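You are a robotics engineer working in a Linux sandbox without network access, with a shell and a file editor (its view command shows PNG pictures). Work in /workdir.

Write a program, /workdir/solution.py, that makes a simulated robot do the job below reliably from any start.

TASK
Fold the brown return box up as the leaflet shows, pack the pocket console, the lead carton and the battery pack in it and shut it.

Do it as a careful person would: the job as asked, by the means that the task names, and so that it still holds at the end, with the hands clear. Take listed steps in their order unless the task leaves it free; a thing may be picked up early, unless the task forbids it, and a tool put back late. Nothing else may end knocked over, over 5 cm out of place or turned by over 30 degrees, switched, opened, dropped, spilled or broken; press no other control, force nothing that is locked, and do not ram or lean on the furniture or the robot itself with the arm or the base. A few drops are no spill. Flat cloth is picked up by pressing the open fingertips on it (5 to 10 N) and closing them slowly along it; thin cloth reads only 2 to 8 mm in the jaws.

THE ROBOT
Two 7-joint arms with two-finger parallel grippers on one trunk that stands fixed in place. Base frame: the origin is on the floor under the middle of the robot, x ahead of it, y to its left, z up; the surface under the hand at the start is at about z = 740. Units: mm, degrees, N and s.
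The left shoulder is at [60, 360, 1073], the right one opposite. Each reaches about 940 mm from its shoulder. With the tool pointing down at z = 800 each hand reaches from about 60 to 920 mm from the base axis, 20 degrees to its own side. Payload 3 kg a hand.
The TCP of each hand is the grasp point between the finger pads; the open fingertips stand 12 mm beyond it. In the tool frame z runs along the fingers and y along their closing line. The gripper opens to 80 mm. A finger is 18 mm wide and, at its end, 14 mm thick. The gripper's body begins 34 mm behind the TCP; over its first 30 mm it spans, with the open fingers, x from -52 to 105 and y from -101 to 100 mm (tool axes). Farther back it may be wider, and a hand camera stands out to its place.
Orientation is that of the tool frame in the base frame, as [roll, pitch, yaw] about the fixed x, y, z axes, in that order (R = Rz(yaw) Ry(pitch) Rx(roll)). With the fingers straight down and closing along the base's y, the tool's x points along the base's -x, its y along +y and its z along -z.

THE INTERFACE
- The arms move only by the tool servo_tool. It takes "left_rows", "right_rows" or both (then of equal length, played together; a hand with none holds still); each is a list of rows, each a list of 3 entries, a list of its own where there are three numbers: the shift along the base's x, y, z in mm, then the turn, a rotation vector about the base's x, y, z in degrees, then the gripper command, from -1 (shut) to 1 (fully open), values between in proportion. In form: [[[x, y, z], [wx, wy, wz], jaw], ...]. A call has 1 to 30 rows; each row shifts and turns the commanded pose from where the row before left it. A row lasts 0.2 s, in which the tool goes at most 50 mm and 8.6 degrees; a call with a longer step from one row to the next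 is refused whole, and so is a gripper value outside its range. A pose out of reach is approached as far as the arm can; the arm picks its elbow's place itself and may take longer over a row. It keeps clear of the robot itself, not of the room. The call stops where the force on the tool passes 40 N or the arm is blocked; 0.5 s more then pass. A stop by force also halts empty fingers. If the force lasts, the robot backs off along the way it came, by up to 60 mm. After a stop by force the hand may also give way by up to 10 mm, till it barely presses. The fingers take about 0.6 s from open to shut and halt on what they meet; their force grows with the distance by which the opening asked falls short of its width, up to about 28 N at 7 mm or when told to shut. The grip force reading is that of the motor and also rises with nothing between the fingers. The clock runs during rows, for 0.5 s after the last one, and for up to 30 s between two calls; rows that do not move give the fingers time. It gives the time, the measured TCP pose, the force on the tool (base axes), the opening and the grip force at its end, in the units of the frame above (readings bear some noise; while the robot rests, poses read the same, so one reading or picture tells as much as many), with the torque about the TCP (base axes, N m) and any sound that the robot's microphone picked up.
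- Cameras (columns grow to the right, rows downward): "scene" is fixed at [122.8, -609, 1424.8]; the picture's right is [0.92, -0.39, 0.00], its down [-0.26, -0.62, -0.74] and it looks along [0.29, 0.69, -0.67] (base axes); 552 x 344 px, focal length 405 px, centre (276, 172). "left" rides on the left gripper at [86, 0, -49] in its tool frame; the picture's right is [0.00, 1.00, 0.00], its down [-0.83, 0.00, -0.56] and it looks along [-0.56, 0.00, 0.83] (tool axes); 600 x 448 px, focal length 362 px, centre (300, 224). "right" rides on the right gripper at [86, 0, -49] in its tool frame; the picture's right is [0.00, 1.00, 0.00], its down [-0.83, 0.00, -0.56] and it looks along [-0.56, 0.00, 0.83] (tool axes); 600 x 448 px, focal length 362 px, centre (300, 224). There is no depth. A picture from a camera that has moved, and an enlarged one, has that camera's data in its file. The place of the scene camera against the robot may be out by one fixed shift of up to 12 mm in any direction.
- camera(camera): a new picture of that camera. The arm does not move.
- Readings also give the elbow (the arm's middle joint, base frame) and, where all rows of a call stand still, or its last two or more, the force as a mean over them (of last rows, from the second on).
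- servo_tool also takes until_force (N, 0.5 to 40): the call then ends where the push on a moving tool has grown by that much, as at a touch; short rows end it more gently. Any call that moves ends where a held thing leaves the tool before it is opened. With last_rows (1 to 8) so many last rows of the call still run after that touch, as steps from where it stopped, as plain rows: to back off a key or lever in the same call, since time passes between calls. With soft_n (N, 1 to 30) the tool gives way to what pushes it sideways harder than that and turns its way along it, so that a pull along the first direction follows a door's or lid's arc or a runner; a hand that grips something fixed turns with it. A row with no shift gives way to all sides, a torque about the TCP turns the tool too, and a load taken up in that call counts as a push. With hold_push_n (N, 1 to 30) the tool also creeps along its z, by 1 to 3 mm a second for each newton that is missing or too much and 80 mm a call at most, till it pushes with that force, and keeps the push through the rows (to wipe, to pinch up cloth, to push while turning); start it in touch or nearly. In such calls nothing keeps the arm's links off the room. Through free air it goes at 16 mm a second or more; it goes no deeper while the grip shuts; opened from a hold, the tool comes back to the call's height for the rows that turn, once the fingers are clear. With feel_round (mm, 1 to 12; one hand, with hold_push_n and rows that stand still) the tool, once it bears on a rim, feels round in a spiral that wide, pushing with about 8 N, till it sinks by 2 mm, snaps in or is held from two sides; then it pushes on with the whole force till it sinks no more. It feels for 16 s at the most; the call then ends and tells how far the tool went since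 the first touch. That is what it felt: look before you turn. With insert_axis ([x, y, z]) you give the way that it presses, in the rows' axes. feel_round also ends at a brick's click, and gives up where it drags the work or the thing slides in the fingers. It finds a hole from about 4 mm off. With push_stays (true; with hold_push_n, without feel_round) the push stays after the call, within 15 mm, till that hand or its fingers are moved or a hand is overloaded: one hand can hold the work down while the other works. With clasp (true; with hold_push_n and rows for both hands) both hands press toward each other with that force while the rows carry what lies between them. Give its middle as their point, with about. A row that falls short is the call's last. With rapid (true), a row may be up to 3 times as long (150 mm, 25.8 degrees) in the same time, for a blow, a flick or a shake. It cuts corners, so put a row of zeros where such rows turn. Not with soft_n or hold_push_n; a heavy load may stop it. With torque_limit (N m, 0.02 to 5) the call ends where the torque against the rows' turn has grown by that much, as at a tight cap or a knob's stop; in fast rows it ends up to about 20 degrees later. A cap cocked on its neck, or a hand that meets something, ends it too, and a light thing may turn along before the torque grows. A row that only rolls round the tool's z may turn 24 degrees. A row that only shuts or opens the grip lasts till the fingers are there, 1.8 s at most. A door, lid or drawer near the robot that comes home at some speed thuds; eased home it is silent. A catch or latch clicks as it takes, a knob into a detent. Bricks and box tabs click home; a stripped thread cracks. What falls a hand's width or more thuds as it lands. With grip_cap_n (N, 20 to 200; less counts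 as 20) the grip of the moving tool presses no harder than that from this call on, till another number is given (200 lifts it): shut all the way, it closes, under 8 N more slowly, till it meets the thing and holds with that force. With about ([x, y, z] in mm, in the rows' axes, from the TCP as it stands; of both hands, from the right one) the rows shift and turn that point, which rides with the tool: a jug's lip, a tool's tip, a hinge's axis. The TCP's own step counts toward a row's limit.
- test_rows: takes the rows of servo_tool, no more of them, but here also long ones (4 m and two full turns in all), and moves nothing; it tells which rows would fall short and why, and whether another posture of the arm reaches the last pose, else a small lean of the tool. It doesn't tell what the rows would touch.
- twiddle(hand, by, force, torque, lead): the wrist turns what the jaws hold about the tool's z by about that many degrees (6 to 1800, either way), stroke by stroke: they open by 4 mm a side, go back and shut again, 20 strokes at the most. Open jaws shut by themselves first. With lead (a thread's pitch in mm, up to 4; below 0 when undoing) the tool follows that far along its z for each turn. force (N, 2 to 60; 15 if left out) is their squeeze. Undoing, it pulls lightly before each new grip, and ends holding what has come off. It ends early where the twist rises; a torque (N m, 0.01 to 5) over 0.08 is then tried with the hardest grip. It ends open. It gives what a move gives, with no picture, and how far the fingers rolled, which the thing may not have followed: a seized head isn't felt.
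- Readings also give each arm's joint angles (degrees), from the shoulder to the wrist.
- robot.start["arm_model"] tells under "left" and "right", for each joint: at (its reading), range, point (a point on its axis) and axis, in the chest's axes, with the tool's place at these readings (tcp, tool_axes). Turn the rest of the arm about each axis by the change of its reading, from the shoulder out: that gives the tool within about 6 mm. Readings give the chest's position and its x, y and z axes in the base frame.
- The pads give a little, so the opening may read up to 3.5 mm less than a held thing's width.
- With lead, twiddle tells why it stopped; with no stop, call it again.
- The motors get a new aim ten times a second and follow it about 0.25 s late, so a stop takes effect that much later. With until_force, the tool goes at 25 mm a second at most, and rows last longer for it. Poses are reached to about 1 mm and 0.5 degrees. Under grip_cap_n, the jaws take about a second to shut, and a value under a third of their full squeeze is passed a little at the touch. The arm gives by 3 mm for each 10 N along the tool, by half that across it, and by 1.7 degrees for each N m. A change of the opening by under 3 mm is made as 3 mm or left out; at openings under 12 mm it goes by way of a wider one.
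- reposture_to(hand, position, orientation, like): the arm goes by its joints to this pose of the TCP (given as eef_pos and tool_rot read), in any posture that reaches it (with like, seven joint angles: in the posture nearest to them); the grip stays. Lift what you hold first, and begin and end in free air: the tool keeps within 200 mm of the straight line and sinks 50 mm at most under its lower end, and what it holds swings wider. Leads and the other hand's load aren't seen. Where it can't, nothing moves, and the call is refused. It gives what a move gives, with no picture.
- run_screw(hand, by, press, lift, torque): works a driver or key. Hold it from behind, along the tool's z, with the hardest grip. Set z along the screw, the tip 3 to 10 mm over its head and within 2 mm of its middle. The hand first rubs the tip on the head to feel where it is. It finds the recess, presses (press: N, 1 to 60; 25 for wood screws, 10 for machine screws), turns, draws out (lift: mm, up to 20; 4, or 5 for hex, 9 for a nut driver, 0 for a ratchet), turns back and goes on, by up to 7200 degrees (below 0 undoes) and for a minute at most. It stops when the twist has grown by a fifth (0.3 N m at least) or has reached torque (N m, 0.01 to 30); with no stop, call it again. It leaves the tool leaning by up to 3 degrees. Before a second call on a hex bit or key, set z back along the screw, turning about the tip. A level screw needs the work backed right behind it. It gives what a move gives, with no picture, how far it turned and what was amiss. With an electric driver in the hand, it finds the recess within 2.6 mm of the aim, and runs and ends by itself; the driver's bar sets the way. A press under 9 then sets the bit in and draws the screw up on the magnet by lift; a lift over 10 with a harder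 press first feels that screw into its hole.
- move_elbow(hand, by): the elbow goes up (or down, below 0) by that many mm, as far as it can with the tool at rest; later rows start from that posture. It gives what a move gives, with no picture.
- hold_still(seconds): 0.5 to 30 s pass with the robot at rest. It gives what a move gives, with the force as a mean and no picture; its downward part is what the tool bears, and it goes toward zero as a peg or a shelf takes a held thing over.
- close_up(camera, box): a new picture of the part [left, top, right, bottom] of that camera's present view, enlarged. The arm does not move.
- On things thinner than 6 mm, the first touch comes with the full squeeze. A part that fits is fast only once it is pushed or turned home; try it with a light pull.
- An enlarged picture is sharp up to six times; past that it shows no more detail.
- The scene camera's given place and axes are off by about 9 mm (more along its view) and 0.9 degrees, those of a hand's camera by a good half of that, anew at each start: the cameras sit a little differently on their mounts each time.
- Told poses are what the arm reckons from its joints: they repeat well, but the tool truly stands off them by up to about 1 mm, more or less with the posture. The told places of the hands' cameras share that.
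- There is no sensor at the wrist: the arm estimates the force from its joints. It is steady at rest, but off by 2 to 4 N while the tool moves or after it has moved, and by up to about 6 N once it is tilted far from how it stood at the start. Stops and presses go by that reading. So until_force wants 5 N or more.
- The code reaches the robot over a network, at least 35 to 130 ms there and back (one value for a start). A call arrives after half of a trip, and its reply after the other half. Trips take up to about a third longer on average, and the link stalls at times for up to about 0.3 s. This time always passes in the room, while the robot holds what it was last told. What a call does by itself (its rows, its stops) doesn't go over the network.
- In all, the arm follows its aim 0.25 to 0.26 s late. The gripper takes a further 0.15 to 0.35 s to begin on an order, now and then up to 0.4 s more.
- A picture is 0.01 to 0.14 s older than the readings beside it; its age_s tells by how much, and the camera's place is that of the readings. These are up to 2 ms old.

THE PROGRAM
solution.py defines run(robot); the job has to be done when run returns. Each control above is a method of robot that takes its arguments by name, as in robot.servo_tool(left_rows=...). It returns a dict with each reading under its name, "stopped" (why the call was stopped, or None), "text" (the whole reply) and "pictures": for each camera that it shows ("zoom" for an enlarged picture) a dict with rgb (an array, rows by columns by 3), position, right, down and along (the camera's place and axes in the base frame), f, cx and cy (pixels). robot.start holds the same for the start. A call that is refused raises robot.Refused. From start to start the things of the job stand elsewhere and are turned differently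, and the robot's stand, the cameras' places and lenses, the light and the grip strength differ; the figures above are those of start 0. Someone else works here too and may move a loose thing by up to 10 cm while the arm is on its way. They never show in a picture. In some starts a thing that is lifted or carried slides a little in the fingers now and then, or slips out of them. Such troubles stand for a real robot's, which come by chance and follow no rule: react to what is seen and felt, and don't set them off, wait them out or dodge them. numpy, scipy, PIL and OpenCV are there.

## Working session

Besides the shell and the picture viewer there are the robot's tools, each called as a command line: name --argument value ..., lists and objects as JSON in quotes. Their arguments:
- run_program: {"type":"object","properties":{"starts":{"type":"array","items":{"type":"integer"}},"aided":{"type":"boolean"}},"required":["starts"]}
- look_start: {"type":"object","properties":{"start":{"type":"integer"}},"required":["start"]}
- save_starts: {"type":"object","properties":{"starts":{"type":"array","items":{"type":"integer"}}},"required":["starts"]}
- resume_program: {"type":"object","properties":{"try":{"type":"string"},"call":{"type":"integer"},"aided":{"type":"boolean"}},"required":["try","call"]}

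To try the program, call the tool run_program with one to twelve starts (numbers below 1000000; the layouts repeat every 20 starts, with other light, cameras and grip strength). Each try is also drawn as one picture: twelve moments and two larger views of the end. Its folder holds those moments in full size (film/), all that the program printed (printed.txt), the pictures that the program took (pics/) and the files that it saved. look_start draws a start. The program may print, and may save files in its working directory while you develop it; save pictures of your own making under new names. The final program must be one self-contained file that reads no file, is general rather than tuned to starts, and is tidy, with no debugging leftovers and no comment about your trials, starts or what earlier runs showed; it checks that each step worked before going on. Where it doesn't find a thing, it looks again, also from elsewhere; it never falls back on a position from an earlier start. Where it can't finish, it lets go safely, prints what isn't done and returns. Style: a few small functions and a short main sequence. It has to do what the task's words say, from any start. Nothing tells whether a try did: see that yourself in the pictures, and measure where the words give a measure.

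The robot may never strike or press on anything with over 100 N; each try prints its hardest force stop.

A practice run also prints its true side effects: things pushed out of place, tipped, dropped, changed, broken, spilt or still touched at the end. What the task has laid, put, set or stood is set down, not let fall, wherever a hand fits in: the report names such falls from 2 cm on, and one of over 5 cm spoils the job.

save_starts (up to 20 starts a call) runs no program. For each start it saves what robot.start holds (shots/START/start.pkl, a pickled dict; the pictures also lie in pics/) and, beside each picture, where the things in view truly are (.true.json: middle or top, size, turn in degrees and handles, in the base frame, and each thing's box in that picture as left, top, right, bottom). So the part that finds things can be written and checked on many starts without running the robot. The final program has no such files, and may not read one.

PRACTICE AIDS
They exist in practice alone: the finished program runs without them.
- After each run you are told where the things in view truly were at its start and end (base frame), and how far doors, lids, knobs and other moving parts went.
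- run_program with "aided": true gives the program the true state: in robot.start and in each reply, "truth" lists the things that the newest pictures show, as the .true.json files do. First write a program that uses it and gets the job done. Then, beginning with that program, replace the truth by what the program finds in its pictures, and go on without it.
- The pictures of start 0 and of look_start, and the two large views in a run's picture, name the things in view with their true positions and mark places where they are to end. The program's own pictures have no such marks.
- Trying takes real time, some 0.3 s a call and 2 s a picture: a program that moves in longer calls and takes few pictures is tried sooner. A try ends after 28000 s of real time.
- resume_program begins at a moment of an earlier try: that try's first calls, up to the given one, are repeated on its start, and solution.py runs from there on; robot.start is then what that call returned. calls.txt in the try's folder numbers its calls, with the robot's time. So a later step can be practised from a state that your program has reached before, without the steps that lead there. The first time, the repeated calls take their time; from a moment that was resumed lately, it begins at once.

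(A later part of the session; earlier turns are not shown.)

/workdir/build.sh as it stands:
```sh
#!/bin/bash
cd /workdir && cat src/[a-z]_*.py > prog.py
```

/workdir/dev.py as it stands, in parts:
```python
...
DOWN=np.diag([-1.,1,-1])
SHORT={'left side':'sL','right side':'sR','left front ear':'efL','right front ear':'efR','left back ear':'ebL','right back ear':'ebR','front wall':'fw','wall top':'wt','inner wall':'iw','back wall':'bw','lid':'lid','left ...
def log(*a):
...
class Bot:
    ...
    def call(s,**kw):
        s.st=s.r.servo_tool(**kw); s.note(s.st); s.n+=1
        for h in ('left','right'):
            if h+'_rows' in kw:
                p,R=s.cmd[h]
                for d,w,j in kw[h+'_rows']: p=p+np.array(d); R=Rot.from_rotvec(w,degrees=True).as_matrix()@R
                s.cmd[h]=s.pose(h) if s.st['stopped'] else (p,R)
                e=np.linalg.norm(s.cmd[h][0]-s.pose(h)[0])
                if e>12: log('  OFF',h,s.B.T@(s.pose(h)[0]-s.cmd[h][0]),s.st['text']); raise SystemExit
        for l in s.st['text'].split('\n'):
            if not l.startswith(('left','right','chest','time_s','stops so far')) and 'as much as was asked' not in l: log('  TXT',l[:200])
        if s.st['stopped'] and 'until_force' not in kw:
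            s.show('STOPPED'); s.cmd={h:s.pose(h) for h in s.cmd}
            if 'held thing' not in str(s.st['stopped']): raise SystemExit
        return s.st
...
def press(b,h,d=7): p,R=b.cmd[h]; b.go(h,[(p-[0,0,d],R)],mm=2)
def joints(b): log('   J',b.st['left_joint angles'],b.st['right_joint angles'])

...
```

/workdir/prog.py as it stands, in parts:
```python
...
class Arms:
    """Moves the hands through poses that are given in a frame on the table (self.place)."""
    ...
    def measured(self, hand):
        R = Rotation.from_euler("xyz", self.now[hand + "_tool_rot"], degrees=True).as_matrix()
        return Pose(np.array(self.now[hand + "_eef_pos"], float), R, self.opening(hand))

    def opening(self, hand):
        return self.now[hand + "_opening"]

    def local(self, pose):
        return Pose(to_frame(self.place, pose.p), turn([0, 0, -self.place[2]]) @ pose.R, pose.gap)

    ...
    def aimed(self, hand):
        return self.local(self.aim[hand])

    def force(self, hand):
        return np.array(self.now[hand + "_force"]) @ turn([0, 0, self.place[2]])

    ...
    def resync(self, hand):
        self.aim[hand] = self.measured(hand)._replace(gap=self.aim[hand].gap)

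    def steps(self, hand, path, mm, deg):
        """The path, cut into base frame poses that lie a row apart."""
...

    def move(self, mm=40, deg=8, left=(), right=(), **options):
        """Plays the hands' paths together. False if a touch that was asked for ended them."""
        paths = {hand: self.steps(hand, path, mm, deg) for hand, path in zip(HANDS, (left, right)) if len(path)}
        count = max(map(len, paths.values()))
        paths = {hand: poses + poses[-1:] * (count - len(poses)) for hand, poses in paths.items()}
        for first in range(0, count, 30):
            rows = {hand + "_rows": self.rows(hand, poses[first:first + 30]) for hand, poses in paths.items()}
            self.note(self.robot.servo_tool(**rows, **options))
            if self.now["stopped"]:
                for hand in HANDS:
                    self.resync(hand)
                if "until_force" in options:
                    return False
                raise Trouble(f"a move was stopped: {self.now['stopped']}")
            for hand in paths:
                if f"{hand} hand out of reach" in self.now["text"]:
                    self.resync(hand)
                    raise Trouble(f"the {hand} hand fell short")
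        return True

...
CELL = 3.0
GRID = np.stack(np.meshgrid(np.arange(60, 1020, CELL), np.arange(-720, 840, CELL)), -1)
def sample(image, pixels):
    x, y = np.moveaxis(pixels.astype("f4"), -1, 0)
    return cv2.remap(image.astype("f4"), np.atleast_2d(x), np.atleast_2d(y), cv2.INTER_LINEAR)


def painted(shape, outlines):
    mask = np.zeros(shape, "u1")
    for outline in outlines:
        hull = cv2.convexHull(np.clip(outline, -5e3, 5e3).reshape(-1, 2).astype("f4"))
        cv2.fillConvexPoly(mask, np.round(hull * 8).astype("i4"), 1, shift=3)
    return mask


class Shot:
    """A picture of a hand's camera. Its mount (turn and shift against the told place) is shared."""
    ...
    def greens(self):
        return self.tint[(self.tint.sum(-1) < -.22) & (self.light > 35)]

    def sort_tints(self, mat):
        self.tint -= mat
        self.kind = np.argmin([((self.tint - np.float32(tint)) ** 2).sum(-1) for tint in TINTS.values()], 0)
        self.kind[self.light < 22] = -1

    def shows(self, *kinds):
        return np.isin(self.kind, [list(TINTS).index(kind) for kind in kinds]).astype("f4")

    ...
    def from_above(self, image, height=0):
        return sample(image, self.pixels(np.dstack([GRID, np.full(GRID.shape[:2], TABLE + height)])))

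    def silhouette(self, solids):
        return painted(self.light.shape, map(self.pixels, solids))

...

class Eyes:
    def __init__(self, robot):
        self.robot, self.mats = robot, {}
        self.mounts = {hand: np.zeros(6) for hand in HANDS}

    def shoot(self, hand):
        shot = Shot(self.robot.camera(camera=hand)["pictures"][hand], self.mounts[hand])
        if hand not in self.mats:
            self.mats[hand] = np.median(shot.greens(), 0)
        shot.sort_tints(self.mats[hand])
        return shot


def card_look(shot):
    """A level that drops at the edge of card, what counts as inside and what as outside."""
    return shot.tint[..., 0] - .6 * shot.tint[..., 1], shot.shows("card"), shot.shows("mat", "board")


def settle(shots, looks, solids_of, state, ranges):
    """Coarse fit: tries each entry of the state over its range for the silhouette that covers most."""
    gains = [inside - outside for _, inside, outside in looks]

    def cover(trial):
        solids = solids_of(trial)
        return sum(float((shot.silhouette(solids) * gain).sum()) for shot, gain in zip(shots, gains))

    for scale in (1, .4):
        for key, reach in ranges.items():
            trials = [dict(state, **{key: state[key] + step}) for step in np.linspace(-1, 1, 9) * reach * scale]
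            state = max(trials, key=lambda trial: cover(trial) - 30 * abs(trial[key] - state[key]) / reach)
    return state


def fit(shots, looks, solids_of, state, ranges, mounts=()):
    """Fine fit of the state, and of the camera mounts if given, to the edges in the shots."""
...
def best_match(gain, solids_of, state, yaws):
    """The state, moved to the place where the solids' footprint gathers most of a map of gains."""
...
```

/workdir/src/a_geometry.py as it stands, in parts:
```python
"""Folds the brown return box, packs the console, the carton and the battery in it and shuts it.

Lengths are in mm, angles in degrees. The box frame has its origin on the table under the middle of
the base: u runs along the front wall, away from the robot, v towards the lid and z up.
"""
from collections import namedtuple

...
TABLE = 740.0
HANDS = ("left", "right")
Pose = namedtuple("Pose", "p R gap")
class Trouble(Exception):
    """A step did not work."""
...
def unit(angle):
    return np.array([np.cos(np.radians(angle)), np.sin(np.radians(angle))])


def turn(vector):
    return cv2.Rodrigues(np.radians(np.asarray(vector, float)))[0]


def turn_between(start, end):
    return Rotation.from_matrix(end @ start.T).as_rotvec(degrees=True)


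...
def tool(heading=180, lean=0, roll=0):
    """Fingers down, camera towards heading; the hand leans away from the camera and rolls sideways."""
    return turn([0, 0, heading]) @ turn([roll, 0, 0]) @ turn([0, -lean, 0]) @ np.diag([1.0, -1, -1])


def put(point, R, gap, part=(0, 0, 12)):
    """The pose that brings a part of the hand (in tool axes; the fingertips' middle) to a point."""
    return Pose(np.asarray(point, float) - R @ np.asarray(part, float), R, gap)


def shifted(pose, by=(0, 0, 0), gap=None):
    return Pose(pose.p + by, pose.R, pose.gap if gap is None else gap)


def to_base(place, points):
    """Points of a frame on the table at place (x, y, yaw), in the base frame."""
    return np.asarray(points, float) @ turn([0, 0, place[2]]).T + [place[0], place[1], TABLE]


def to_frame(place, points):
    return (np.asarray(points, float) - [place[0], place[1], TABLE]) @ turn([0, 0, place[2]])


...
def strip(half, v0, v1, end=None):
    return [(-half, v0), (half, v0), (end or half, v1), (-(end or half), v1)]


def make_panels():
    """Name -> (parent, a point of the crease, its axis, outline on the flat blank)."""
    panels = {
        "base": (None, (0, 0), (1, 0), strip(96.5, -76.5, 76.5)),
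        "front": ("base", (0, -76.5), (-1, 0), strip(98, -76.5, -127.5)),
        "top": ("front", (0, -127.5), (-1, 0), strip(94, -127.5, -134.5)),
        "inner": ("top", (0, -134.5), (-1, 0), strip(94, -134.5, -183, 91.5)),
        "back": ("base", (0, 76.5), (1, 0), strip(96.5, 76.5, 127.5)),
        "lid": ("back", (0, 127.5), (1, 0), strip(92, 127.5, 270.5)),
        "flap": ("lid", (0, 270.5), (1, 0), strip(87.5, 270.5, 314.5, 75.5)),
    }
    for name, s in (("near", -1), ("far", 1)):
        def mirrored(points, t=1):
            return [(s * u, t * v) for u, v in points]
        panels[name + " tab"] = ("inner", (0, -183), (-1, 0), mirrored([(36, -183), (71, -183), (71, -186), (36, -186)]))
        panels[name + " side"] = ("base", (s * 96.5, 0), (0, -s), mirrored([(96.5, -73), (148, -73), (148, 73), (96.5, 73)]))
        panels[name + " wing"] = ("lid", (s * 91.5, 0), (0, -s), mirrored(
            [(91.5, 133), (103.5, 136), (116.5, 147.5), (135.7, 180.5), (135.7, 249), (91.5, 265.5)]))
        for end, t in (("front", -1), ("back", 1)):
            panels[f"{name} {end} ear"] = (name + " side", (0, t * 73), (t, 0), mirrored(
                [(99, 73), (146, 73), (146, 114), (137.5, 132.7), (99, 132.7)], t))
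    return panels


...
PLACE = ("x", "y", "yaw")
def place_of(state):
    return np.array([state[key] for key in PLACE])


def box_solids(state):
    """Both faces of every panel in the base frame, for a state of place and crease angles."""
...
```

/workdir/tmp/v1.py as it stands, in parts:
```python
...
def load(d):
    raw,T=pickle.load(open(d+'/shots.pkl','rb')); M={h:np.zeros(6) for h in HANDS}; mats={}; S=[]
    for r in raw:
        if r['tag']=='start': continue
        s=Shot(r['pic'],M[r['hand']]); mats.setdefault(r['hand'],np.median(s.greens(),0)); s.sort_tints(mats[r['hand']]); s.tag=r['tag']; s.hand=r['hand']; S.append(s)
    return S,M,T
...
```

```bash
cd /workdir && python3 - <<'E'
s=open('src/a_geometry.py').read()
s=s.replace('(146, 114), (137.5, 132.7)','(146, 113), (136, 132.7)').replace('(103.5, 136), (116.5, 147.5), (135.7, 180.5), (135.7, 249)','(103, 137), (116, 148), (135.5, 181), (135.5, 249)').replace('strip(92, 127.5, 270.5)','strip(93, 127.5, 270.5)')
s=s.replace('''def to_base(''','''def raised(pose, height):
    return shifted(pose, (0, 0, max(height - pose.p[2], 0)))


def to_base(''',1)
open('src/a_geometry.py','w').write(s)
s=open('src/b_arms.py').read()
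i=s.index('    def move(')
s=s[:i]+'''    def move(self, mm=40, deg=8, left=(), right=(), carrying=False, **options):
        """Plays the hands' paths together. False if a touch that was asked for ended them."""
        paths = {hand: self.steps(hand, path, mm, deg) for hand, path in zip(HANDS, (left, right)) if len(path)}
        while any(paths.values()):
            count = min(30, max(map(len, paths.values())))
            parts = {hand: (poses + (poses[-1:] or [self.aim[hand]]) * count)[:count] for hand, poses in paths.items()}
            self.note(self.robot.servo_tool(**{hand + "_rows": self.rows(hand, parts[hand]) for hand in parts}, **options))
            stop = self.now["stopped"]
            if stop and "held thing" in stop and not carrying:
                paths = self.remainder(paths, parts)
                continue
            short = [hand for hand in parts if f"{hand} hand out of reach" in self.now["text"]]
            for hand in HANDS if stop else short:
                self.resync(hand)
            if stop and "until_force" in options:
                return False
            if stop or short:
                raise Trouble(f"a move was stopped: {stop}" if stop else f"the {short[0]} hand fell short")
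            paths = {hand: poses[count:] for hand, poses in paths.items()}
        return True

    def remainder(self, paths, parts):
        """What is left of the paths after card has sprung out of the jaws and ended a call."""
        done = np.argmin(sum(np.linalg.norm([pose.p - self.measured(hand).p for pose in parts[hand]], axis=1)
                             for hand in parts))
        rest = {hand: paths.get(hand, [])[done:] or [self.aim[hand]] for hand in HANDS}
        for hand in HANDS:
            self.resync(hand)
        return {hand: self.steps(hand, [self.local(poses[0])], 10, 4) + poses[1:] for hand, poses in rest.items()}

    def go(self, hand, *path, **options):
        return self.move(**{hand: path}, **options)

    def travel(self, height=115, carrying=False, **goals):
        """Up to a height, across (turning by way of the plain posture) and down to the goals."""
        paths = {}
        for hand, goal in goals.items():
            start, end = raised(self.aimed(hand), height), raised(goal, height)
            wide = np.linalg.norm(turn_between(start.R, end.R)) > 100
            paths[hand] = [start] + [Pose((start.p + end.p) / 2, tool(), end.gap)] * int(wide) + [end, goal]
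        self.move(carrying=carrying, **paths)

    def grip(self, hand, gap, **options):
        self.go(hand, shifted(self.aimed(hand), gap=gap), **options)
        return self.opening(hand)

    def wait(self, seconds):
        self.note(self.robot.hold_still(seconds=seconds))


'''
open('src/b_arms.py','w').write(s)
s=open('src/c_seeing.py').read()
s=s.replace("for scale in (1, .4):","for scale in (1, .25):")
s=s.replace('''class Eyes:
    def __init__(self, robot):
        self.robot, self.mats = robot, {}
        self.mounts = {hand: np.zeros(6) for hand in HANDS}

    def shoot(self, hand):
        shot = Shot(self.robot.camera(camera=hand)["pictures"][hand], self.mounts[hand])
        if hand not in self.mats:
            self.mats[hand] = np.median(shot.greens(), 0)
        shot.sort_tints(self.mats[hand])
        return shot


''','''def view(target, heading=180, tilt=10, distance=370, gap=0):
    """The pose in which the hand's camera looks at a target, tilted from straight down."""
    R = tool(heading, 34 - tilt)
    return put(np.array(target) - distance * R @ [-.56, 0, .83], R, gap, (86, 0, -49))


def table_map(shots, *kinds, height=0):
    return np.max([shot.from_above(shot.shows(*kinds), height) for shot in shots], 0)


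''')
open('src/c_seeing.py','w').write(s)
E
cat > src/d_job.py <<'E'
# ---------------------------------------------------------------- knowing where things are

class Job:
    """The robot and what it knows: its cameras' mounts, the box's state and the room on the table."""

    def __init__(self, robot):
        self.robot, self.arms = robot, Arms(robot)
        self.mounts, self.mats = {hand: np.zeros(6) for hand in HANDS}, {}
        self.box, self.room = {}, {}

    def shoot(self, hand):
        shot = Shot(self.robot.camera(camera=hand)["pictures"][hand], self.mounts[hand])
        shot.sort_tints(self.mats.setdefault(hand, np.median(shot.greens(), 0)))
        return shot

    def shoot_from(self, **poses):
        self.arms.travel(height=240, **poses)
        return [self.shoot(hand) for hand in poses]

    def search(self, shots, yaws):
        gain = table_map(shots, "card") - 2 * table_map(shots, "mat", "board")
        self.box, score = best_match(gain, box_solids, self.box, yaws)
        return score

    def measure(self, shots, creases=(), mounts=()):
        """Fits the box's place and these creases to the shots. False if it doesn't explain them."""
        looks, place = [card_look(shot) for shot in shots], dict(x=14, y=14, yaw=5)
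        for name in creases:
            self.box.setdefault(name, 0)
        self.box = settle(shots, looks, box_solids, self.box, {**place, **dict.fromkeys(creases, 100)})
        self.box, support = fit(shots, looks, box_solids, self.box, {**place, **dict.fromkeys(creases, 20)}, mounts)
        shapes = [shot.silhouette(box_solids(self.box)) for shot in shots]
        bare = sum((shape * outside).sum() for shape, (_, _, outside) in zip(shapes, looks)) / (np.sum(shapes) + 1)
        return support > 60 and bare < .04

    def look(self, *creases, v=70):
        """Measures the box from above and from the front, and searches for it if it has moved."""
        for aside in (0, 0, 90, -90):
            shots = self.shoot_from(left=view((0, v + aside, 0)), right=view((0, min(v + aside, 70) - 70, 0), 250, 45))
            found = self.measure(shots, creases)
            if not found and self.search(shots[:1], self.box["yaw"] + np.arange(-40, 41, 4)) > .3:
                found = self.measure(shots, creases)
            moved = np.linalg.norm(place_of(self.box)[:2] - self.arms.place[:2])
            self.arms.place = place_of(self.box)
            if found and moved < 60:
                return
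        raise Trouble("the box is not seen clearly")

    def survey(self):
        """Finds the flat blank, calibrates the cameras on it and maps the table."""
        shots = []
        for lean, x, y in ((28, 450, 210), (0, 500, 210), (28, 600, 330)):
            shots += self.shoot_from(**{hand: Pose(np.array([x, side * y, 330]), tool(180, lean), 0)
                                        for hand, side in zip(HANDS, (1, -1))})
            if len(shots) > 2 and self.search(shots, range(-180, 180, 4)) > .6:
                break
        else:
            raise Trouble("the flat box is not found")
        self.measure(shots)
        self.arms.place = np.array([*to_base(place_of(self.box), (0, 40, 0))[:2], 0])
        aside = Pose(np.array([-40, -400, 330]), tool(), 0)
        self.arms.travel(right=aside)
        for target, heading, tilt in (((0, -30, 0), 115, 25), ((0, 10, 0), 235, 20)):
            shots += self.shoot_from(left=view(target, heading, tilt))
        shots += self.shoot_from(left=view((0, 40, 0)), right=view((0, -40, 0), 250, 45))
        if not self.measure(shots, mounts=list(self.mounts.values())):
            raise Trouble("the flat box does not match the leaflet's")
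        self.arms.place = place_of(self.box)
        self.map_room(shots)

    def map_room(self, shots):
        """Signed distances to the table's near edge, to the order board and to tall things."""
        def largest(mask):
            labels, _ = ndimage.label(ndimage.binary_opening(mask, iterations=2))
            return labels == np.bincount(labels[labels > 0], minlength=2)[1:].argmax() + 1

        def distance(mask):
            return CELL * (ndimage.distance_transform_edt(~mask) - ndimage.distance_transform_edt(mask))

        mat = table_map(shots, "mat") > .5
        blank = painted(mat.shape, [(solid[..., :2] - GRID[0, 0]) / CELL for solid in box_solids(self.box)]) > 0
        free = largest(mat | ndimage.binary_dilation(blank, iterations=3))
        near_mat = ndimage.binary_fill_holes(ndimage.binary_dilation(free, iterations=8))
        blue = largest((table_map(shots, "board", height=8) > .5) & near_mat)
        board = painted(mat.shape, [np.argwhere(blue)[:, ::-1]] if blue.any() else []) > 0
        rows = (free & mat).sum(1) > 40
        edge = np.percentile(GRID[0, (free & mat)[rows].argmax(1), 0], 25) - CELL / 2
        self.room = {"edge": GRID[..., 0] - edge, "board": distance(board),
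                     "tall": distance(~free & ~ndimage.binary_dilation(board, iterations=5) & (GRID[..., 0] > edge + 150))}

    def room_at(self, kind, points):
        return sample(self.room[kind], (np.asarray(points)[..., :2] - GRID[0, 0]) / CELL)


# ---------------------------------------------------------------- making room to work

LEANING = {"left": tool(-90, 30), "right": tool(90, 30)}
TIP_EDGE = (-9, 0, 12)

# What each stage needs, in the box frame: points on the table, a fingertip's place that is either
# clear on it or clear off it, points off the board, points clear of tall things and poses in reach.
TRAY_NEEDS = dict(
    edge=[(-100, -76), (-100, 76), (-55, -170), (-55, 210)], finger=(-160, -12),
    board=[(-150, -130), (150, -130), (150, 0), (-150, 0), (-92, -186), (92, -186), (0, -186), (-28, -230), (0, -230)],
    tall=[(215, -150), (215, -75), (215, 0), (215, 75), (215, 150), (140, 250), (80, 315), (110, -280)],
    left=[((-120, 115, 38), tool()), ((120, 0, 12), tool()), ((0, 200, 12), LEANING["left"])],
    right=[((105, -85, 38), tool()), ((-15, -60, 60), tool()), ((-15, -215, 12), tool())])
LID_NEEDS = dict(
    edge=[(-100, -76), (-100, 76), (-75, 270), (-50, 335)], finger=(-148, 195),
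    board=[(-105, -88), (-35, -88), (35, -88), (105, -88), (-105, 0), (105, 0)],
    tall=[(160, -80), (160, 30), (205, 110), (205, 215), (205, 320), (40, 430)],
    left=[((-45, 326, 12), tool()), ((-20, 90, 200), tool()), ((130, 215, 12), tool())],
    right=[((28, 195, 17), LEANING["right"]), ((-60, 195, 50), LEANING["right"]), ((45, 28, 100), tool()),
           ((10, -125, 60), tool(90, 70))])


def margins(job, needs, places):
    """By how many mm each place (x, y, yaw) meets the tightest of the needs."""
    def turned(vectors):
        u, v = np.asarray(vectors, float).reshape(-1, 2).T
        cos, sin = unit(places[:, 2:])
        return np.dstack([u * cos - v * sin, u * sin + v * cos])

    def room(kind, points):
        return job.room_at(kind, places[:, None, :2] + turned(points))

    parts = [room(kind, needs[kind]).min(1) for kind in ("edge", "board", "tall")]
    parts.append(abs(room("edge", needs["finger"])[:, 0]) - 8)
    for hand in HANDS:
        shoulder = np.add(job.robot.start["arm_model"][hand]["point"][0], job.robot.start["chest position"])
        for point, R in needs[hand]:
            wrist = point - 207 * R[:, 2]
            arm = np.insert(places[:, :2] + turned(wrist[:2])[:, 0], 2, TABLE + wrist[2], 1) - shoulder
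            along = (arm * np.insert(turned(R[:2, 2])[:, 0], 2, R[2, 2], 1)).sum(1)
            stretch = np.hypot(np.sqrt((arm ** 2).sum(1) - along ** 2) - 88, along)
            parts += [700 - stretch, stretch - 235]
    return np.min(parts, 0)


def make_room(job, needs):
    """Slides the box, under two fingertips, to where a stage can be done."""
    places = np.mgrid[380:660:6, -40:300:6, -30:11:5].reshape(3, -1).T.astype(float)

    def merit(places):
        way = np.linalg.norm(places[:, :2] - job.arms.place[:2], axis=1)
        return np.minimum(margins(job, needs, places), 25) - .4 * abs(places[:, 2] + 5) - .03 * way

    for _ in range(3):
        here, merits = job.arms.place, merit(places)
        if merit(here[None])[0] > merits.max() - 4:
            return
        goal = places[merits.argmax()]
        pin(job, "left", 0, 150)
        pressed, path = job.arms.aimed("left"), []
        for place in np.linspace(here, goal, 6)[1:]:
            path.append(Pose(to_frame(here, to_base(place, pressed.p)), turn([0, 0, place[2] - here[2]]) @ pressed.R, 80))
        job.arms.go("left", *path, mm=10, deg=3)
        job.box.update(zip(PLACE, goal))
        job.arms.place = goal
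        job.look()


def pin(job, hand, u, v, R=None, gap=80, top=3, depth=7):
    """Presses the card down with the fingertips."""
    R = LEANING[hand] if R is None else R
    job.arms.travel(height=top + 90, **{hand: put((u, v, top + 5), R, gap, TIP_EDGE)})
    job.arms.go(hand, put((u, v, top - depth), R, gap, TIP_EDGE), mm=3)


E
cat > src/e_folding.py <<'E'
# ---------------------------------------------------------------- folding

class Finger:
    """Poses of a hand that pushes a panel up about its crease, which lies at `at` and faces `out`."""

    def __init__(self, hand, at, out, length, R, part, gap=0):
        self.hand, self.length, self.R, self.part, self.gap = hand, length, R, part, gap
        self.at, self.out = np.array([*at, 0]), np.array([*unit(out), 0])

    def pose(self, reach, height):
        return put(self.at + self.out * reach + [0, 0, height], self.R, self.gap, self.part)

    def arc(self, angles, inset):
        radius = self.length - inset
        return [self.pose(radius * cos + 1.5 * sin, 1.5 + radius * sin - 1.5 * cos) for cos, sin in map(unit, angles)]


def catch_edge(arms, finger, sink):
    """Pushes a fingertip along the table against a flat panel's edge; gives how far it had to aim."""
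    hand, length = finger.hand, finger.length
    arms.travel(**{hand: finger.pose(length + 8, 5)})
    arms.go(hand, finger.pose(length + 7, .5 - sink), finger.pose(length + 4, .5 - sink), mm=3)
    idle = arms.force(hand) @ finger.out
    for inset in range(3, 14, 2):
        arms.go(hand, finger.pose(length - inset, -sink), mm=3)
        if arms.force(hand) @ finger.out - idle > 6.5:
            break
    return inset


def pry_up(arms, finger, sink):
    """Lifts a flat panel by friction on its edge, then again from below, so that it stays ajar."""
    inset = catch_edge(arms, finger, sink)
    arms.go(finger.hand, *finger.arc(range(5, 41, 5), inset), mm=2.5)
    arms.go(finger.hand, finger.pose(finger.length + 8, 27), finger.pose(finger.length + 8, 1), mm=10)
    arms.go(finger.hand, *finger.arc(range(1, 62, 10), 7), mm=5)


def overbend(arms, finger, peak, seconds):
    """Folds a panel that is ajar far past upright and holds it there, against its spring."""
    arms.travel(**{finger.hand: finger.pose(finger.length + 11, 3)})
    arms.go(finger.hand, *finger.arc(range(5, 136, 10), 9), mm=8)
    arms.go(finger.hand, *finger.arc([peak], 9), mm=2)
    arms.wait(seconds)
    arms.go(finger.hand, *finger.arc(range(140, 69, -10), 9), finger.pose(30, 100), mm=12)


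class Pair:
    """The two side walls or the two lid wings: the left hand works the far one, the right the near."""

    def __init__(self, kind, crease, length, v, peak, seconds, good):
        self.crease, self.length, self.v, self.seconds, self.good = crease, length, v, seconds, good
        self.names = {"left": "far " + kind, "right": "near " + kind}
        self.peaks = dict.fromkeys(HANDS, peak)
        far, near = ((crease, v + 10), 0, length), ((-crease, v - 10), 180, length)
        self.prying = {"left": Finger("left", *far, turn([0, 2.5, 0]) @ LEANING["left"], (-9, -40, 12), 80),
                       "right": Finger("right", *near, LEANING["right"], (-9, 14, 12))}
        self.bending = {"left": Finger("left", *far, tool(180, 20), (9, 0, 12), 20), "right": self.prying["right"]}

    def hold(self, job, hand):
        """Holds the box for the other hand: by this hand's panel if that stands, else flat."""
        side = 1 if hand == "left" else -1
        if job.box.get(self.names[hand], 0) < 60:
            return pin(job, hand, *((0, self.v + 10) if hand == "left" else (-55, self.v - 22)), gap=70, depth=8)
        grip = Pose(np.array([side * self.crease, self.v + side * 5, self.length - 11]), tool(-90 * side, 20), 56)
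        job.arms.travel(**{hand: grip})
        if job.arms.grip(hand, 0) < 1:
            raise Trouble(f"the {self.names[hand]} is not in the jaws")
        job.arms.go(hand, shifted(grip, (0, 0, -5), 0), mm=3)

    def release(self, job, hand):
        if job.arms.aim[hand].gap == 0:
            job.arms.go(hand, shifted(job.arms.aimed(hand), (0, 0, 5)), mm=3)
            job.arms.grip(hand, 40)

    def stand_up(self, job):
        low, high = self.good
        for attempt in range(9):
            angles = {hand: job.box.get(name, 0) for hand, name in self.names.items()}
            if all(low <= angle <= high for angle in angles.values()):
                return
            flat = [hand for hand in ("right", "left") if angles[hand] < 11]
            short = [hand for hand in HANDS if angles[hand] < low]
            hand = (flat + short + [max(angles, key=angles.get)])[0]
            other = HANDS[hand == "left"]
            with recovering(job):
                self.hold(job, other)
                if flat:
                    pry_up(job.arms, self.prying[hand], .5 + .3 * max(attempt - 1, 0))
                elif short:
                    self.peaks[hand] += np.clip(low + 2 - angles[hand], 3, 8) * (angles[hand] > 60)
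                    overbend(job.arms, self.bending[hand], self.peaks[hand], self.seconds)
                else:
                    self.hold(job, hand)
                    self.release(job, hand)
                self.release(job, other)
            job.look(*self.names.values(), v=self.v / 2 + 70)
        raise Trouble("the panels do not stay upright")


def fold_sides(job):
    Pair("side", 96.5, 51.5, 0, peak=160, seconds=8, good=(85, 92)).stand_up(job)


def fold_ear(job, hand, name):
    """Takes an ear from above, twists it far inward and leaves it square to its side wall."""
    side, end = (1 if "far" in name else -1), (1 if "back" in name else -1)
    cos, sin = unit(job.box[name.split()[0] + " side"])
    up, inward = np.array([side * cos, 0, sin]), np.array([-side * sin, 0, cos])

    def at(angle, gap=0):
        along = np.array([0, end * unit(angle)[0], 0]) + unit(angle)[1] * inward
        R = np.column_stack([side * along, np.cross(-up, side * along), -up])
        return Pose(np.array([side * 96.5, end * 73, 1.5]) + 36.5 * up + 45 * along, R, gap)

    start = max(job.box.get(name, 0), 15)
    job.arms.travel(height=90, **{hand: at(start, 80)})
    if job.arms.grip(hand, 0) < 1:
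        job.arms.grip(hand, 80)
        raise Trouble(f"the {name} is not in the jaws")
    job.arms.go(hand, *map(at, np.linspace(start, 145, 10)))
    job.arms.wait(4)
    job.arms.go(hand, *map(at, np.linspace(145, 86, 5)))
    job.arms.grip(hand, 24)
    job.box[name] = 84


def fold_ears(job):
    for hand, end, sides, v in (("left", "back", ("far", "near"), -160), ("right", "front", ("near", "far"), 200)):
        names = [f"{side} {end} ear" for side in sides]
        for attempt in range(4):
            open_ears = [name for name in names if job.box.get(name, 0) < 50]
            if not open_ears:
                break
            with recovering(job):
                pin(job, HANDS[hand == "left"], 0, v, depth=6)
                for name in open_ears:
                    fold_ear(job, hand, name)
            job.look("near side", "far side", *names)
        else:
            raise Trouble(f"the {end} ears are not folded in")


def roll_front_wall(job):
    """Lifts the front strip by its end and rolls it over the ears, till the jaws hold it doubled."""
    arms = job.arms

    def back(v, z, roll, gap):
        return put((-15, v, z), tool(180, 0, -roll), gap, (0, gap / 2 + 14, 12))

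    def arc(angle, radius, roll=0, gap=0):
        return back(-76.5 - radius * unit(angle)[0], radius * unit(angle)[1], roll, gap)

    def pad(v, z, roll, gap):
        return put((-15, v, z), tool(180, 0, -roll), gap, (0, -gap / 2, 12))

    def clamp(roll, gap):
        return put((-15, -80, 32), tool(180, 0, roll), gap, (0, gap / 2, 0))

    pin(job, "left", 0, 62, tool(-90, 45), gap=28)
    inset = catch_edge(arms, Finger("right", (-15, -76.5), -90, 106.5, tool(), (0, 14, 12)), .5)
    arms.go("right", *(arc(angle, 106.5 - inset - more) for angle, more in ((5, 0), (10, 1), (15, 2), (20, 3), (30, 7))), mm=3)
    arms.go("right", back(-192, 35, 0, 0), back(-192, 2, 0, 0), mm=10)
    arms.go("right", arc(1, 103), arc(10, 100), arc(20, 97), arc(30, 92, 5, 12), arc(40, 89, 12, 24), arc(55, 86, 20, 36),
            arc(70, 84, 25, 42), arc(85, 83, 28, 50), arc(100, 83, 30, 56), arc(112, 83, 32, 56), arc(120, 83, 33, 56), mm=6, deg=3)
    arms.go("right", pad(-79, 40, 33, 40), pad(-78, 35, 24, 38), pad(-78, 32, 16, 36), pad(-78, 28, 8, 34),
            pad(-78, 16, 0, 34), mm=4, deg=3)
    arms.go("right", pad(-78, 16, 0, 22), mm=3)
    arms.travel(left=put((0, 200, 100), LEANING["left"], 28))
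    arms.go("right", clamp(15, 26), mm=4, deg=3)
    arms.go("right", *(shifted(clamp(roll, gap), gap=0) for roll, gap in ((15, 20), (10, 16), (5, 13), (0, 10))), mm=4, deg=2)
    arms.wait(2)
    doubled = 6 < arms.opening("right") < 13
    arms.grip("right", 48)
    if not doubled:
        raise Trouble("the front wall is not doubled over")


def fold_front_wall(job):
    for attempt in range(3):
        with recovering(job):
            job.arms.heard = ""
            roll_front_wall(job)
            job.arms.travel(height=95, right=put((-15, -69, 60), tool(), 0))
            job.arms.go("right", put((-15, -69, 45), tool(), 0), mm=1.5)
        job.box.update(front=90, top=88, inner=92)
        job.look("front")
        if job.arms.heard.count("click") >= 2 and job.box["front"] > 82:
            return
        raise Trouble("the front wall's tabs have not clicked home")


E
cat > src/g_main.py <<'E'
# ---------------------------------------------------------------- the job

@contextmanager
def recovering(job):
    """Lets go if the attempt inside fails, so that the caller can look and try again."""
    try:
        yield
    except Trouble as trouble:
        print("Looking again:", trouble)
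        let_go(job)


def let_go(job):
    """Eases the jaws open and lifts both hands clear."""
    for hand in HANDS:
        with suppress(Trouble):
            job.arms.grip(hand, max(job.arms.aim[hand].gap, min(job.arms.opening(hand) + 20, 80)))
        with suppress(Trouble):
            job.arms.go(hand, raised(job.arms.aimed(hand), 200), mm=15)


STEPS = [
    ("find the box", Job.survey),
    ("make room for the tray", lambda job: make_room(job, TRAY_NEEDS)),
    ("fold the sides up", fold_sides),
    ("fold the ears in", fold_ears),
    ("fold the front wall", fold_front_wall),
    ("make room for the lid", lambda job: make_room(job, LID_NEEDS)),
]


def run(robot):
    job = Job(robot)
    for number, (_, step) in enumerate(STEPS):
        try:
            step(job)
        except (Trouble, robot.Refused) as trouble:
            let_go(job)
            print(f"Stopped: {trouble}. Not done:", ", ".join(name for name, _ in STEPS[number:]))
            return
    print("The box is folded, packed and shut.")
E
sed -i 's/^from collections import namedtuple/from collections import namedtuple\nfrom contextlib import contextmanager, suppress/' src/a_geometry.py
cat > harness.py <<'E'
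"""Development wrapper: logs estimates against the truth, checks clearances, saves the job for resuming."""
import sys,pickle,time,itertools,traceback,os
import numpy as np, prog
from prog import *
np.set_printoptions(precision=1,suppress=True,linewidth=200)
def log(*a):
    with open('log.txt','a') as f: print(*a,file=f)
NAMES={'left side':'near side','right side':'far side','left front ear':'near front ear','right front ear':'far front ear','left back ear':'near back ear','right back ear':'far back ear','front wall':'front','wall top':'top','inner wall':'inner','back wall':'back','lid':'lid','left lid wing':'near wing','right lid wing':'far wing','lid flap':'flap'}
ABBR={v:(''.join(w[0] for w in v.split()) if ' ' in v else v) for v in NAMES.values()}
BOXES=[((-10,10),None,(-34,12)),((-22,22),(-102,102),(-100,-34)),((-52,-22),(-30,30),(-90,-49)),((68,104),(-18,18),(-67,-31)),((-45,45),(-45,45),(-260,-100))]
def boxes(gap): return [np.array([x,y or (-gap/2-20,gap/2+20),z],float) for x,y,z in BOXES]
def cloud(gap): return np.concatenate([np.array(list(itertools.product(*[np.linspace(a,b,int((b-a)/15)+2) for a,b in B]))) for B in boxes(gap)])
CL=cloud(40); LOW=np.concatenate([list(itertools.product(*B)) for B in boxes(0)[1:]])
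def apart(a,b):
    q=(CL@a.R.T+a.p-b.p)@b.R
    return min(np.linalg.norm(np.maximum(np.maximum(B[:,0]-q,q-B[:,1]),0),axis=1).min() for B in boxes(b.gap))
class Proxy:
    def __init__(s,robot,first=0): s._r=robot; s.n=first; s.T={}; s.seen=set(); s.start=robot.start; s.Refused=robot.Refused; s.t=0; s.note(robot.start); s.job=None; s.trace=False; s.peak=0
    def note(s,r):
        if isinstance(r,dict):
            for t in r.get('truth',[]): s.T[t['name']]=t; s.seen.add(t['name'])
            s.t=r.get('time_s',s.t)
    def __getattr__(s,name):
        f=getattr(s._r,name)
        def call(**kw):
            s.n+=1; r=f(**kw); s.note(r)
            if name!='camera' and 'left_force' in r:
                s.peak=max(s.peak,*(np.linalg.norm(r[h+'_force']) for h in HANDS))
                if r.get('stopped') or 'out of reach' in r['text'] or r.get('heard'):
                    log(f'  #{s.n}',*[l[:170] for l in r['text'].split('\n') if not l.startswith(('left_','right_','chest','time_s','stops so far'))],where())
                    if 'out of reach' in r['text']: log('    J',r['left_joint angles'],r['right_joint angles'])
            return r
        return call
def where(): return '<'+'/'.join(f'{f.name}:{f.lineno}' for f in traceback.extract_stack() if f.filename.endswith('prog.py') and f.name not in('move','go','run','<lambda>'))+'>'
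def angles(P,est=None):
    out=[]
    for k,v in NAMES.items():
        t=P.T.get('brown return box '+k); seen='brown return box '+k in P.seen
        e=est.get(v,0) if est else 0
        if seen and (abs(t['now'])>1.5 or abs(e)>1.5): out.append(f"{ABBR[v]}={t['now']:.0f}"+(f"({e:.0f})" if est and abs(e-t['now'])>2.5 else ''))
    return ' '.join(out)
def peek(job,tag,cam='scene'):
    P=job.robot; P.seen=set(); P.camera(camera=cam); a=job.arms; b=P.T.get('brown return box')
    log(f'#{P.n} {tag}',*[f'{h[0]}:{a.at(h).p} F{a.force(h)} o{a.opening(h)}' for h in HANDS if a.at(h).p[2]<235],angles(P),b and to_frame(a.place,b['centre']))
_rows=Arms.rows
def rows(self,hand,poses):
    self.pending=getattr(self,'pending',{}); self.pending[hand]=[self.aim[hand]]+list(poses); return _rows(self,hand,poses)
Arms.rows=rows
_note=Arms.note
def note(self,reply):
    pend=getattr(self,'pending',{}); self.pending={}
    if pend:
        n=len(next(iter(pend.values()))); L,R=[pend.get(h,[self.aim[h]]*n) for h in HANDS]
        d=min((apart(l,r) for l,r in list(zip(L,R))[::-2] if np.linalg.norm(l.p-r.p)<330),default=99)
        z=min((LOW@p.R.T+p.p)[:,2].min()-TABLE for ps in pend.values() for p in ps)
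        if d<5 or z<8: log(f'  #{self.robot.n} CLOSE hands {d:.0f} table {z:.0f}',where())
    _note(self,reply)
Arms.note=note
_look=Job.look
def report(job,tag):
    P=job.robot; b=P.T.get('brown return box')
    e=(place_of(job.box)-[*b['centre'][:2],b['yaw']]) if b else ''
    log(f'#{P.n} t{P.t:.0f} {tag} {place_of(job.box).round()} err{e} F{P.peak:.0f}',angles(P,job.box) if b else {ABBR[k]:round(v) for k,v in job.box.items() if k in ABBR}); P.peak=0
def look(job,*a,**k):
    job.robot.seen=set()
    try: _look(job,*a,**k)
    finally: report(job,' look')
Job.look=look
prog.print=lambda *a:(log('PRINT',*a),print(*a))
def play(robot,first=0,last=99,resume=None,before=None):
    P=Proxy(robot); job=None
    if resume:
        saved=pickle.load(open(f'/workdir/runs/{resume}/job{first}.pkl','rb')); P.n=saved.pop('n'); aim=saved.pop('aim'); P.start=saved.pop('start')
        job=Job(P); job.__dict__.update(saved); job.arms.wait(.5); job.arms.aim=aim; job.arms.place=place_of(job.box)
    else: job=Job(P)
    if before: before(job)
    for k,(name,step) in list(enumerate(STEPS))[first:last]:
        pickle.dump({**{a:b for a,b in job.__dict__.items() if a not in('robot','arms')},'n':P.n,'aim':job.arms.aim,'start':{a:b for a,b in P.start.items() if a not in('pictures','truth')}},open(f'job{k}.pkl','wb'))
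        log(f'== {k} {name} from call {P.n}')
        try: step(job)
        except (Trouble,robot.Refused) as e: log('FAILED',e); let_go(job); return job
        if k==0: report(job,'survey')
    k=min(last,len(STEPS)); pickle.dump({**{a:b for a,b in job.__dict__.items() if a not in('robot','arms')},'n':P.n,'aim':job.arms.aim,'start':{a:b for a,b in P.start.items() if a not in('pictures','truth')}},open(f'job{k}.pkl','wb'))
    log(f'== {k} end at call {P.n}'); return job
E
./build.sh; cat > solution.py <<'E'
import sys; sys.path.insert(0,'/workdir')
from harness import *
def run(robot): play(robot)
E
cat > tmp/v3.py <<'E'
import sys; sys.path.insert(0,'/workdir/tmp')
from v1 import *
import types
ims=[]
for d in sorted(glob.glob('runs/05[12]_*')):
    S,M,T=load(d); st=pickle.load(open('shots/5/start.pkl','rb')); job=Job(types.SimpleNamespace(start=st)); job.mounts=M
    sc=job.search(S[:4],range(-180,180,4)); job.measure(S[:4]); ok=job.measure(S,mounts=list(M.values())); job.arms.place=place_of(job.box); job.map_room(S)
    im=np.dstack([job.room['board']<0,job.room['edge']<0,job.room['tall']<0]).astype('u1')*120
    def draw(p,c):
        for s in box_solids(dict(zip(PLACE,p))): cv2.polylines(im,[((s[0,:,:2]-GRID[0,0])/CELL).astype('i4')],True,c)
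    draw(job.arms.place,(150,150,150)); print(d,round(sc,2),ok,job.arms.place,'edge',-job.room['edge'][0,0]+60,end=' ')
    for needs,c in ((TRAY_NEEDS,(0,255,255)),(LID_NEEDS,(255,255,0))):
        places=np.mgrid[380:660:6,-40:300:6,-30:11:5].reshape(3,-1).T.astype(float); m=margins(job,needs,places)
        k=(np.minimum(m,25)-.4*abs(places[:,2]+5)-.03*np.linalg.norm(places[:,:2]-job.arms.place[:2],axis=1)).argmax(); print('|',places[k],round(m[k]),end=' '); draw(places[k],c); job.arms.place=places[k]
    print(); ims.append(im)
cv2.imwrite('tmp/m.png',cv2.resize(np.hstack(ims),None,fx=.68,fy=.68,interpolation=cv2.INTER_AREA))
E
python3 tmp/v3.py
```

```text
runs/051_start5 0.94 True [468.24  62.21 -12.05] edge 247.5 | [452.  68. -10.] 24 | [416.  32.  -5.] 26 
runs/052_start0 0.94 True [415.78 124.13 -12.71] edge 247.5 | [428. 296. -30.] 23 | [422.  98.  -5.] 27 
runs/052_start10 0.95 True [515.1   74.51 -22.91] edge 298.5 | [518.  74.  -5.] 40 | [518.  74.  -5.] 40 
runs/052_start14 0.85 True [444.46  69.12  26.62] edge 247.5 | [380. -10.  -5.] 16 | [398.  50.  -5.] 9 
runs/052_start22 0.97 True [586.47 220.83  56.7 ] edge 346.5 | [542. 224. -10.] 26 | [494. 134.  10.] 24 
runs/052_start3 0.81 True [620.29 243.34   3.73] edge 448.5 | [566. 212.  -5.] 11 | [566.  80.   0.] 9 
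runs/052_start36 0.91 True [474.67 180.37  23.54] edge 250.5 | [428. 116. -25.] 14 | [416. 116.  -5.] 27 
```

View /workdir/tmp/m.png

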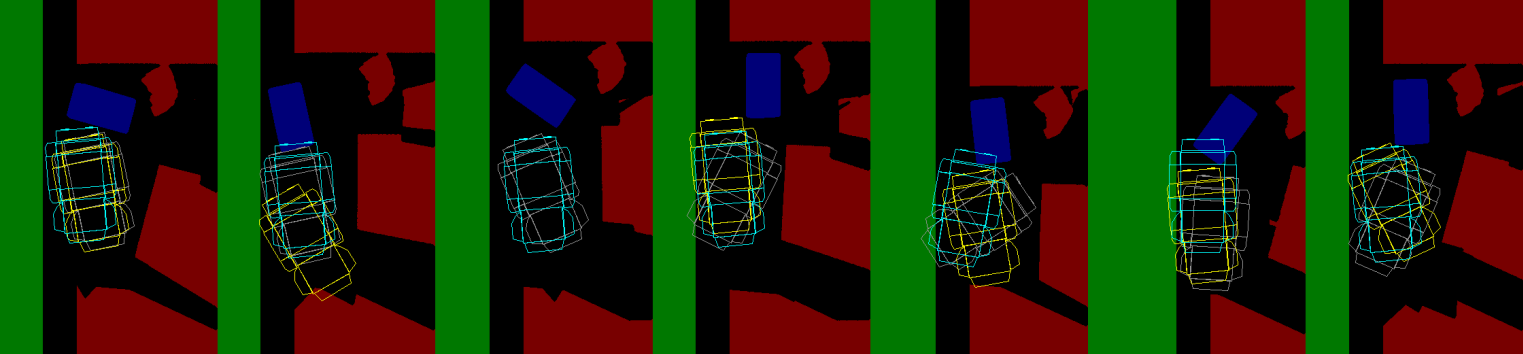

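```bash
cd /workdir && sed -i 's/np.minimum(margins(job, needs, places), 25)/np.minimum(margins(job, needs, places), 16)/' src/d_job.py && ./build.sh
```

```text
(no output)
```

run_program --starts '[36]' --aided true

```text
start 36: the program ran to its end; ended at 234 s after 126 calls; force stops 0; side effects: none; picture: runs/053_start36/film.png
truly, at the start (base frame, mm): brown return box middle [474.0, 181.0, 741.0], turned 23.0 degrees; pocket console middle [527.0, -152.0, 757.0], turned -179.0 degrees; brown return box inside top [474.0, 182.0, 743.0], turned 23.0 degrees; lead carton middle [525.0, -242.0, 758.0], turned 174.0 degrees; battery pack middle [522.0, -327.0, 756.0], turned -176.0 degrees; order board middle [525.0, -232.0, 744.0], turned 178.0 degrees; brown return box right side middle [586.0, 229.0, 741.0], turned to 0.0 degrees (shut 90.0, open 0.0); brown return box front wall middle [515.0, 87.0, 741.0], turned to -0.0 degrees (shut 90.0, open 0.0); brown return box back wall middle [434.0, 274.0, 741.0], turned to -0.0 degrees (shut 90.0, open 0.0); brown return box wall top middle [527.0, 60.0, 741.0], turned to -0.0 degrees (shut 90.0, open 0.0); brown return box right back ear middle [546.0, 323.0, 741.0], turned to 0.0 degrees (shut 90.0, open 0.0); brown return box right front ear middle [627.0, 135.0, 741.0], turned to -0.0 degrees (shut 90.0, open 0.0); brown return box inner wall middle [538.0, 34.0, 741.0], turned to -0.0 degrees (shut 90.0, open 0.0); yellow cloth middle [749.0, -314.0, 766.0], its own corners [[750.0, -332.0, 741.0], [741.0, -208.0, 741.0], [727.0, -393.0, 755.0], [770.0, -427.0, 741.0]], 20% lying open; red power lead middle [576.0, -524.0, 743.0]; brown return box left back ear middle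 [322.0, 225.0, 741.0], turned to 0.0 degrees (shut 90.0, open 0.0)
truly, at the end (base frame, mm): brown return box middle [463.0, 114.0, 742.0], turned -12.0 degrees; pocket console middle [527.0, -152.0, 757.0], turned -179.0 degrees; brown return box inside top [464.0, 116.0, 743.0], turned -12.0 degrees; lead carton middle [525.0, -242.0, 758.0], turned 174.0 degrees; battery pack middle [522.0, -327.0, 756.0], turned -176.0 degrees; brown return box inner wall middle [431.0, -42.0, 742.0], turned to -0.0 degrees (shut 90.0, open 0.0); brown return box wall top middle [437.0, -15.0, 742.0], turned to -0.0 degrees (shut 90.0, open 0.0); brown return box front wall middle [443.0, 14.0, 742.0], turned to 0.0 degrees (shut 90.0, open 0.0); brown return box left front ear middle [323.0, 38.0, 742.0], turned to 0.0 degrees (shut 90.0, open 0.0); brown return box left side middle [344.0, 138.0, 742.0], turned to 0.0 degrees (shut 90.0, open 0.0); brown return box back wall middle [484.0, 214.0, 741.0], turned to -0.0 degrees (shut 90.0, open 0.0); brown return box right front ear middle [562.0, -11.0, 742.0], turned to 0.0 degrees (shut 90.0, open 0.0); brown return box left back ear middle [364.0, 238.0, 742.0], turned to 0.0 degrees (shut 90.0, open 0.0); brown return box right back ear middle [603.0, 189.0, 742.0], turned to 0.0 degrees (shut 90.0, open 0.0); brown return box lid middle [503.0, 309.0, 741.0], turned to 0.0 degrees (shut 90.0, open 0.0); brown return box right side middle [583.0, 89.0, 742.0], turned to 0.0 degrees (shut 90.0, open 0.0)
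truly, parts that move: brown return box right side turns from 90 (shut) to 0 (open) degrees: 0 at the start, 0 to 0 on the way, 0 at the end; brown return box front wall turns from 90 (shut) to 0 (open) degrees: -0 at the start, -0 to -0 on the way, 0 at the end; brown return box back wall turns from 90 (shut) to 0 (open) degrees: -0 at the start, -0 to -0 on the way, -0 at the end; brown return box wall top turns from 90 (shut) to 0 (open) degrees: -0 at the start, -0 to -0 on the way, -0 at the end; brown return box right back ear turns from 90 (shut) to 0 (open) degrees: 0 at the start, 0 to 0 on the way, 0 at the end; brown return box right front ear turns from 90 (shut) to 0 (open) degrees: -0 at the start, -0 to -0 on the way, 0 at the end; brown return box inner wall turns from 90 (shut) to 0 (open) degrees: -0 at the start, -0 to -0 on the way, -0 at the end; brown return box left back ear turns from 90 (shut) to 0 (open) degrees: 0 at the start, 0 to 0 on the way, 0 at the end
Looking again: the right hand fell short
Looking again: the right hand fell short
Looking again: the right hand fell short
Looking again: the right hand fell short
Looking again: the right hand fell short
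Looking again: the right hand fell short
Looking again: the right hand fell short
Looking again: the right hand fell short
Looking again: the right hand fell short
```

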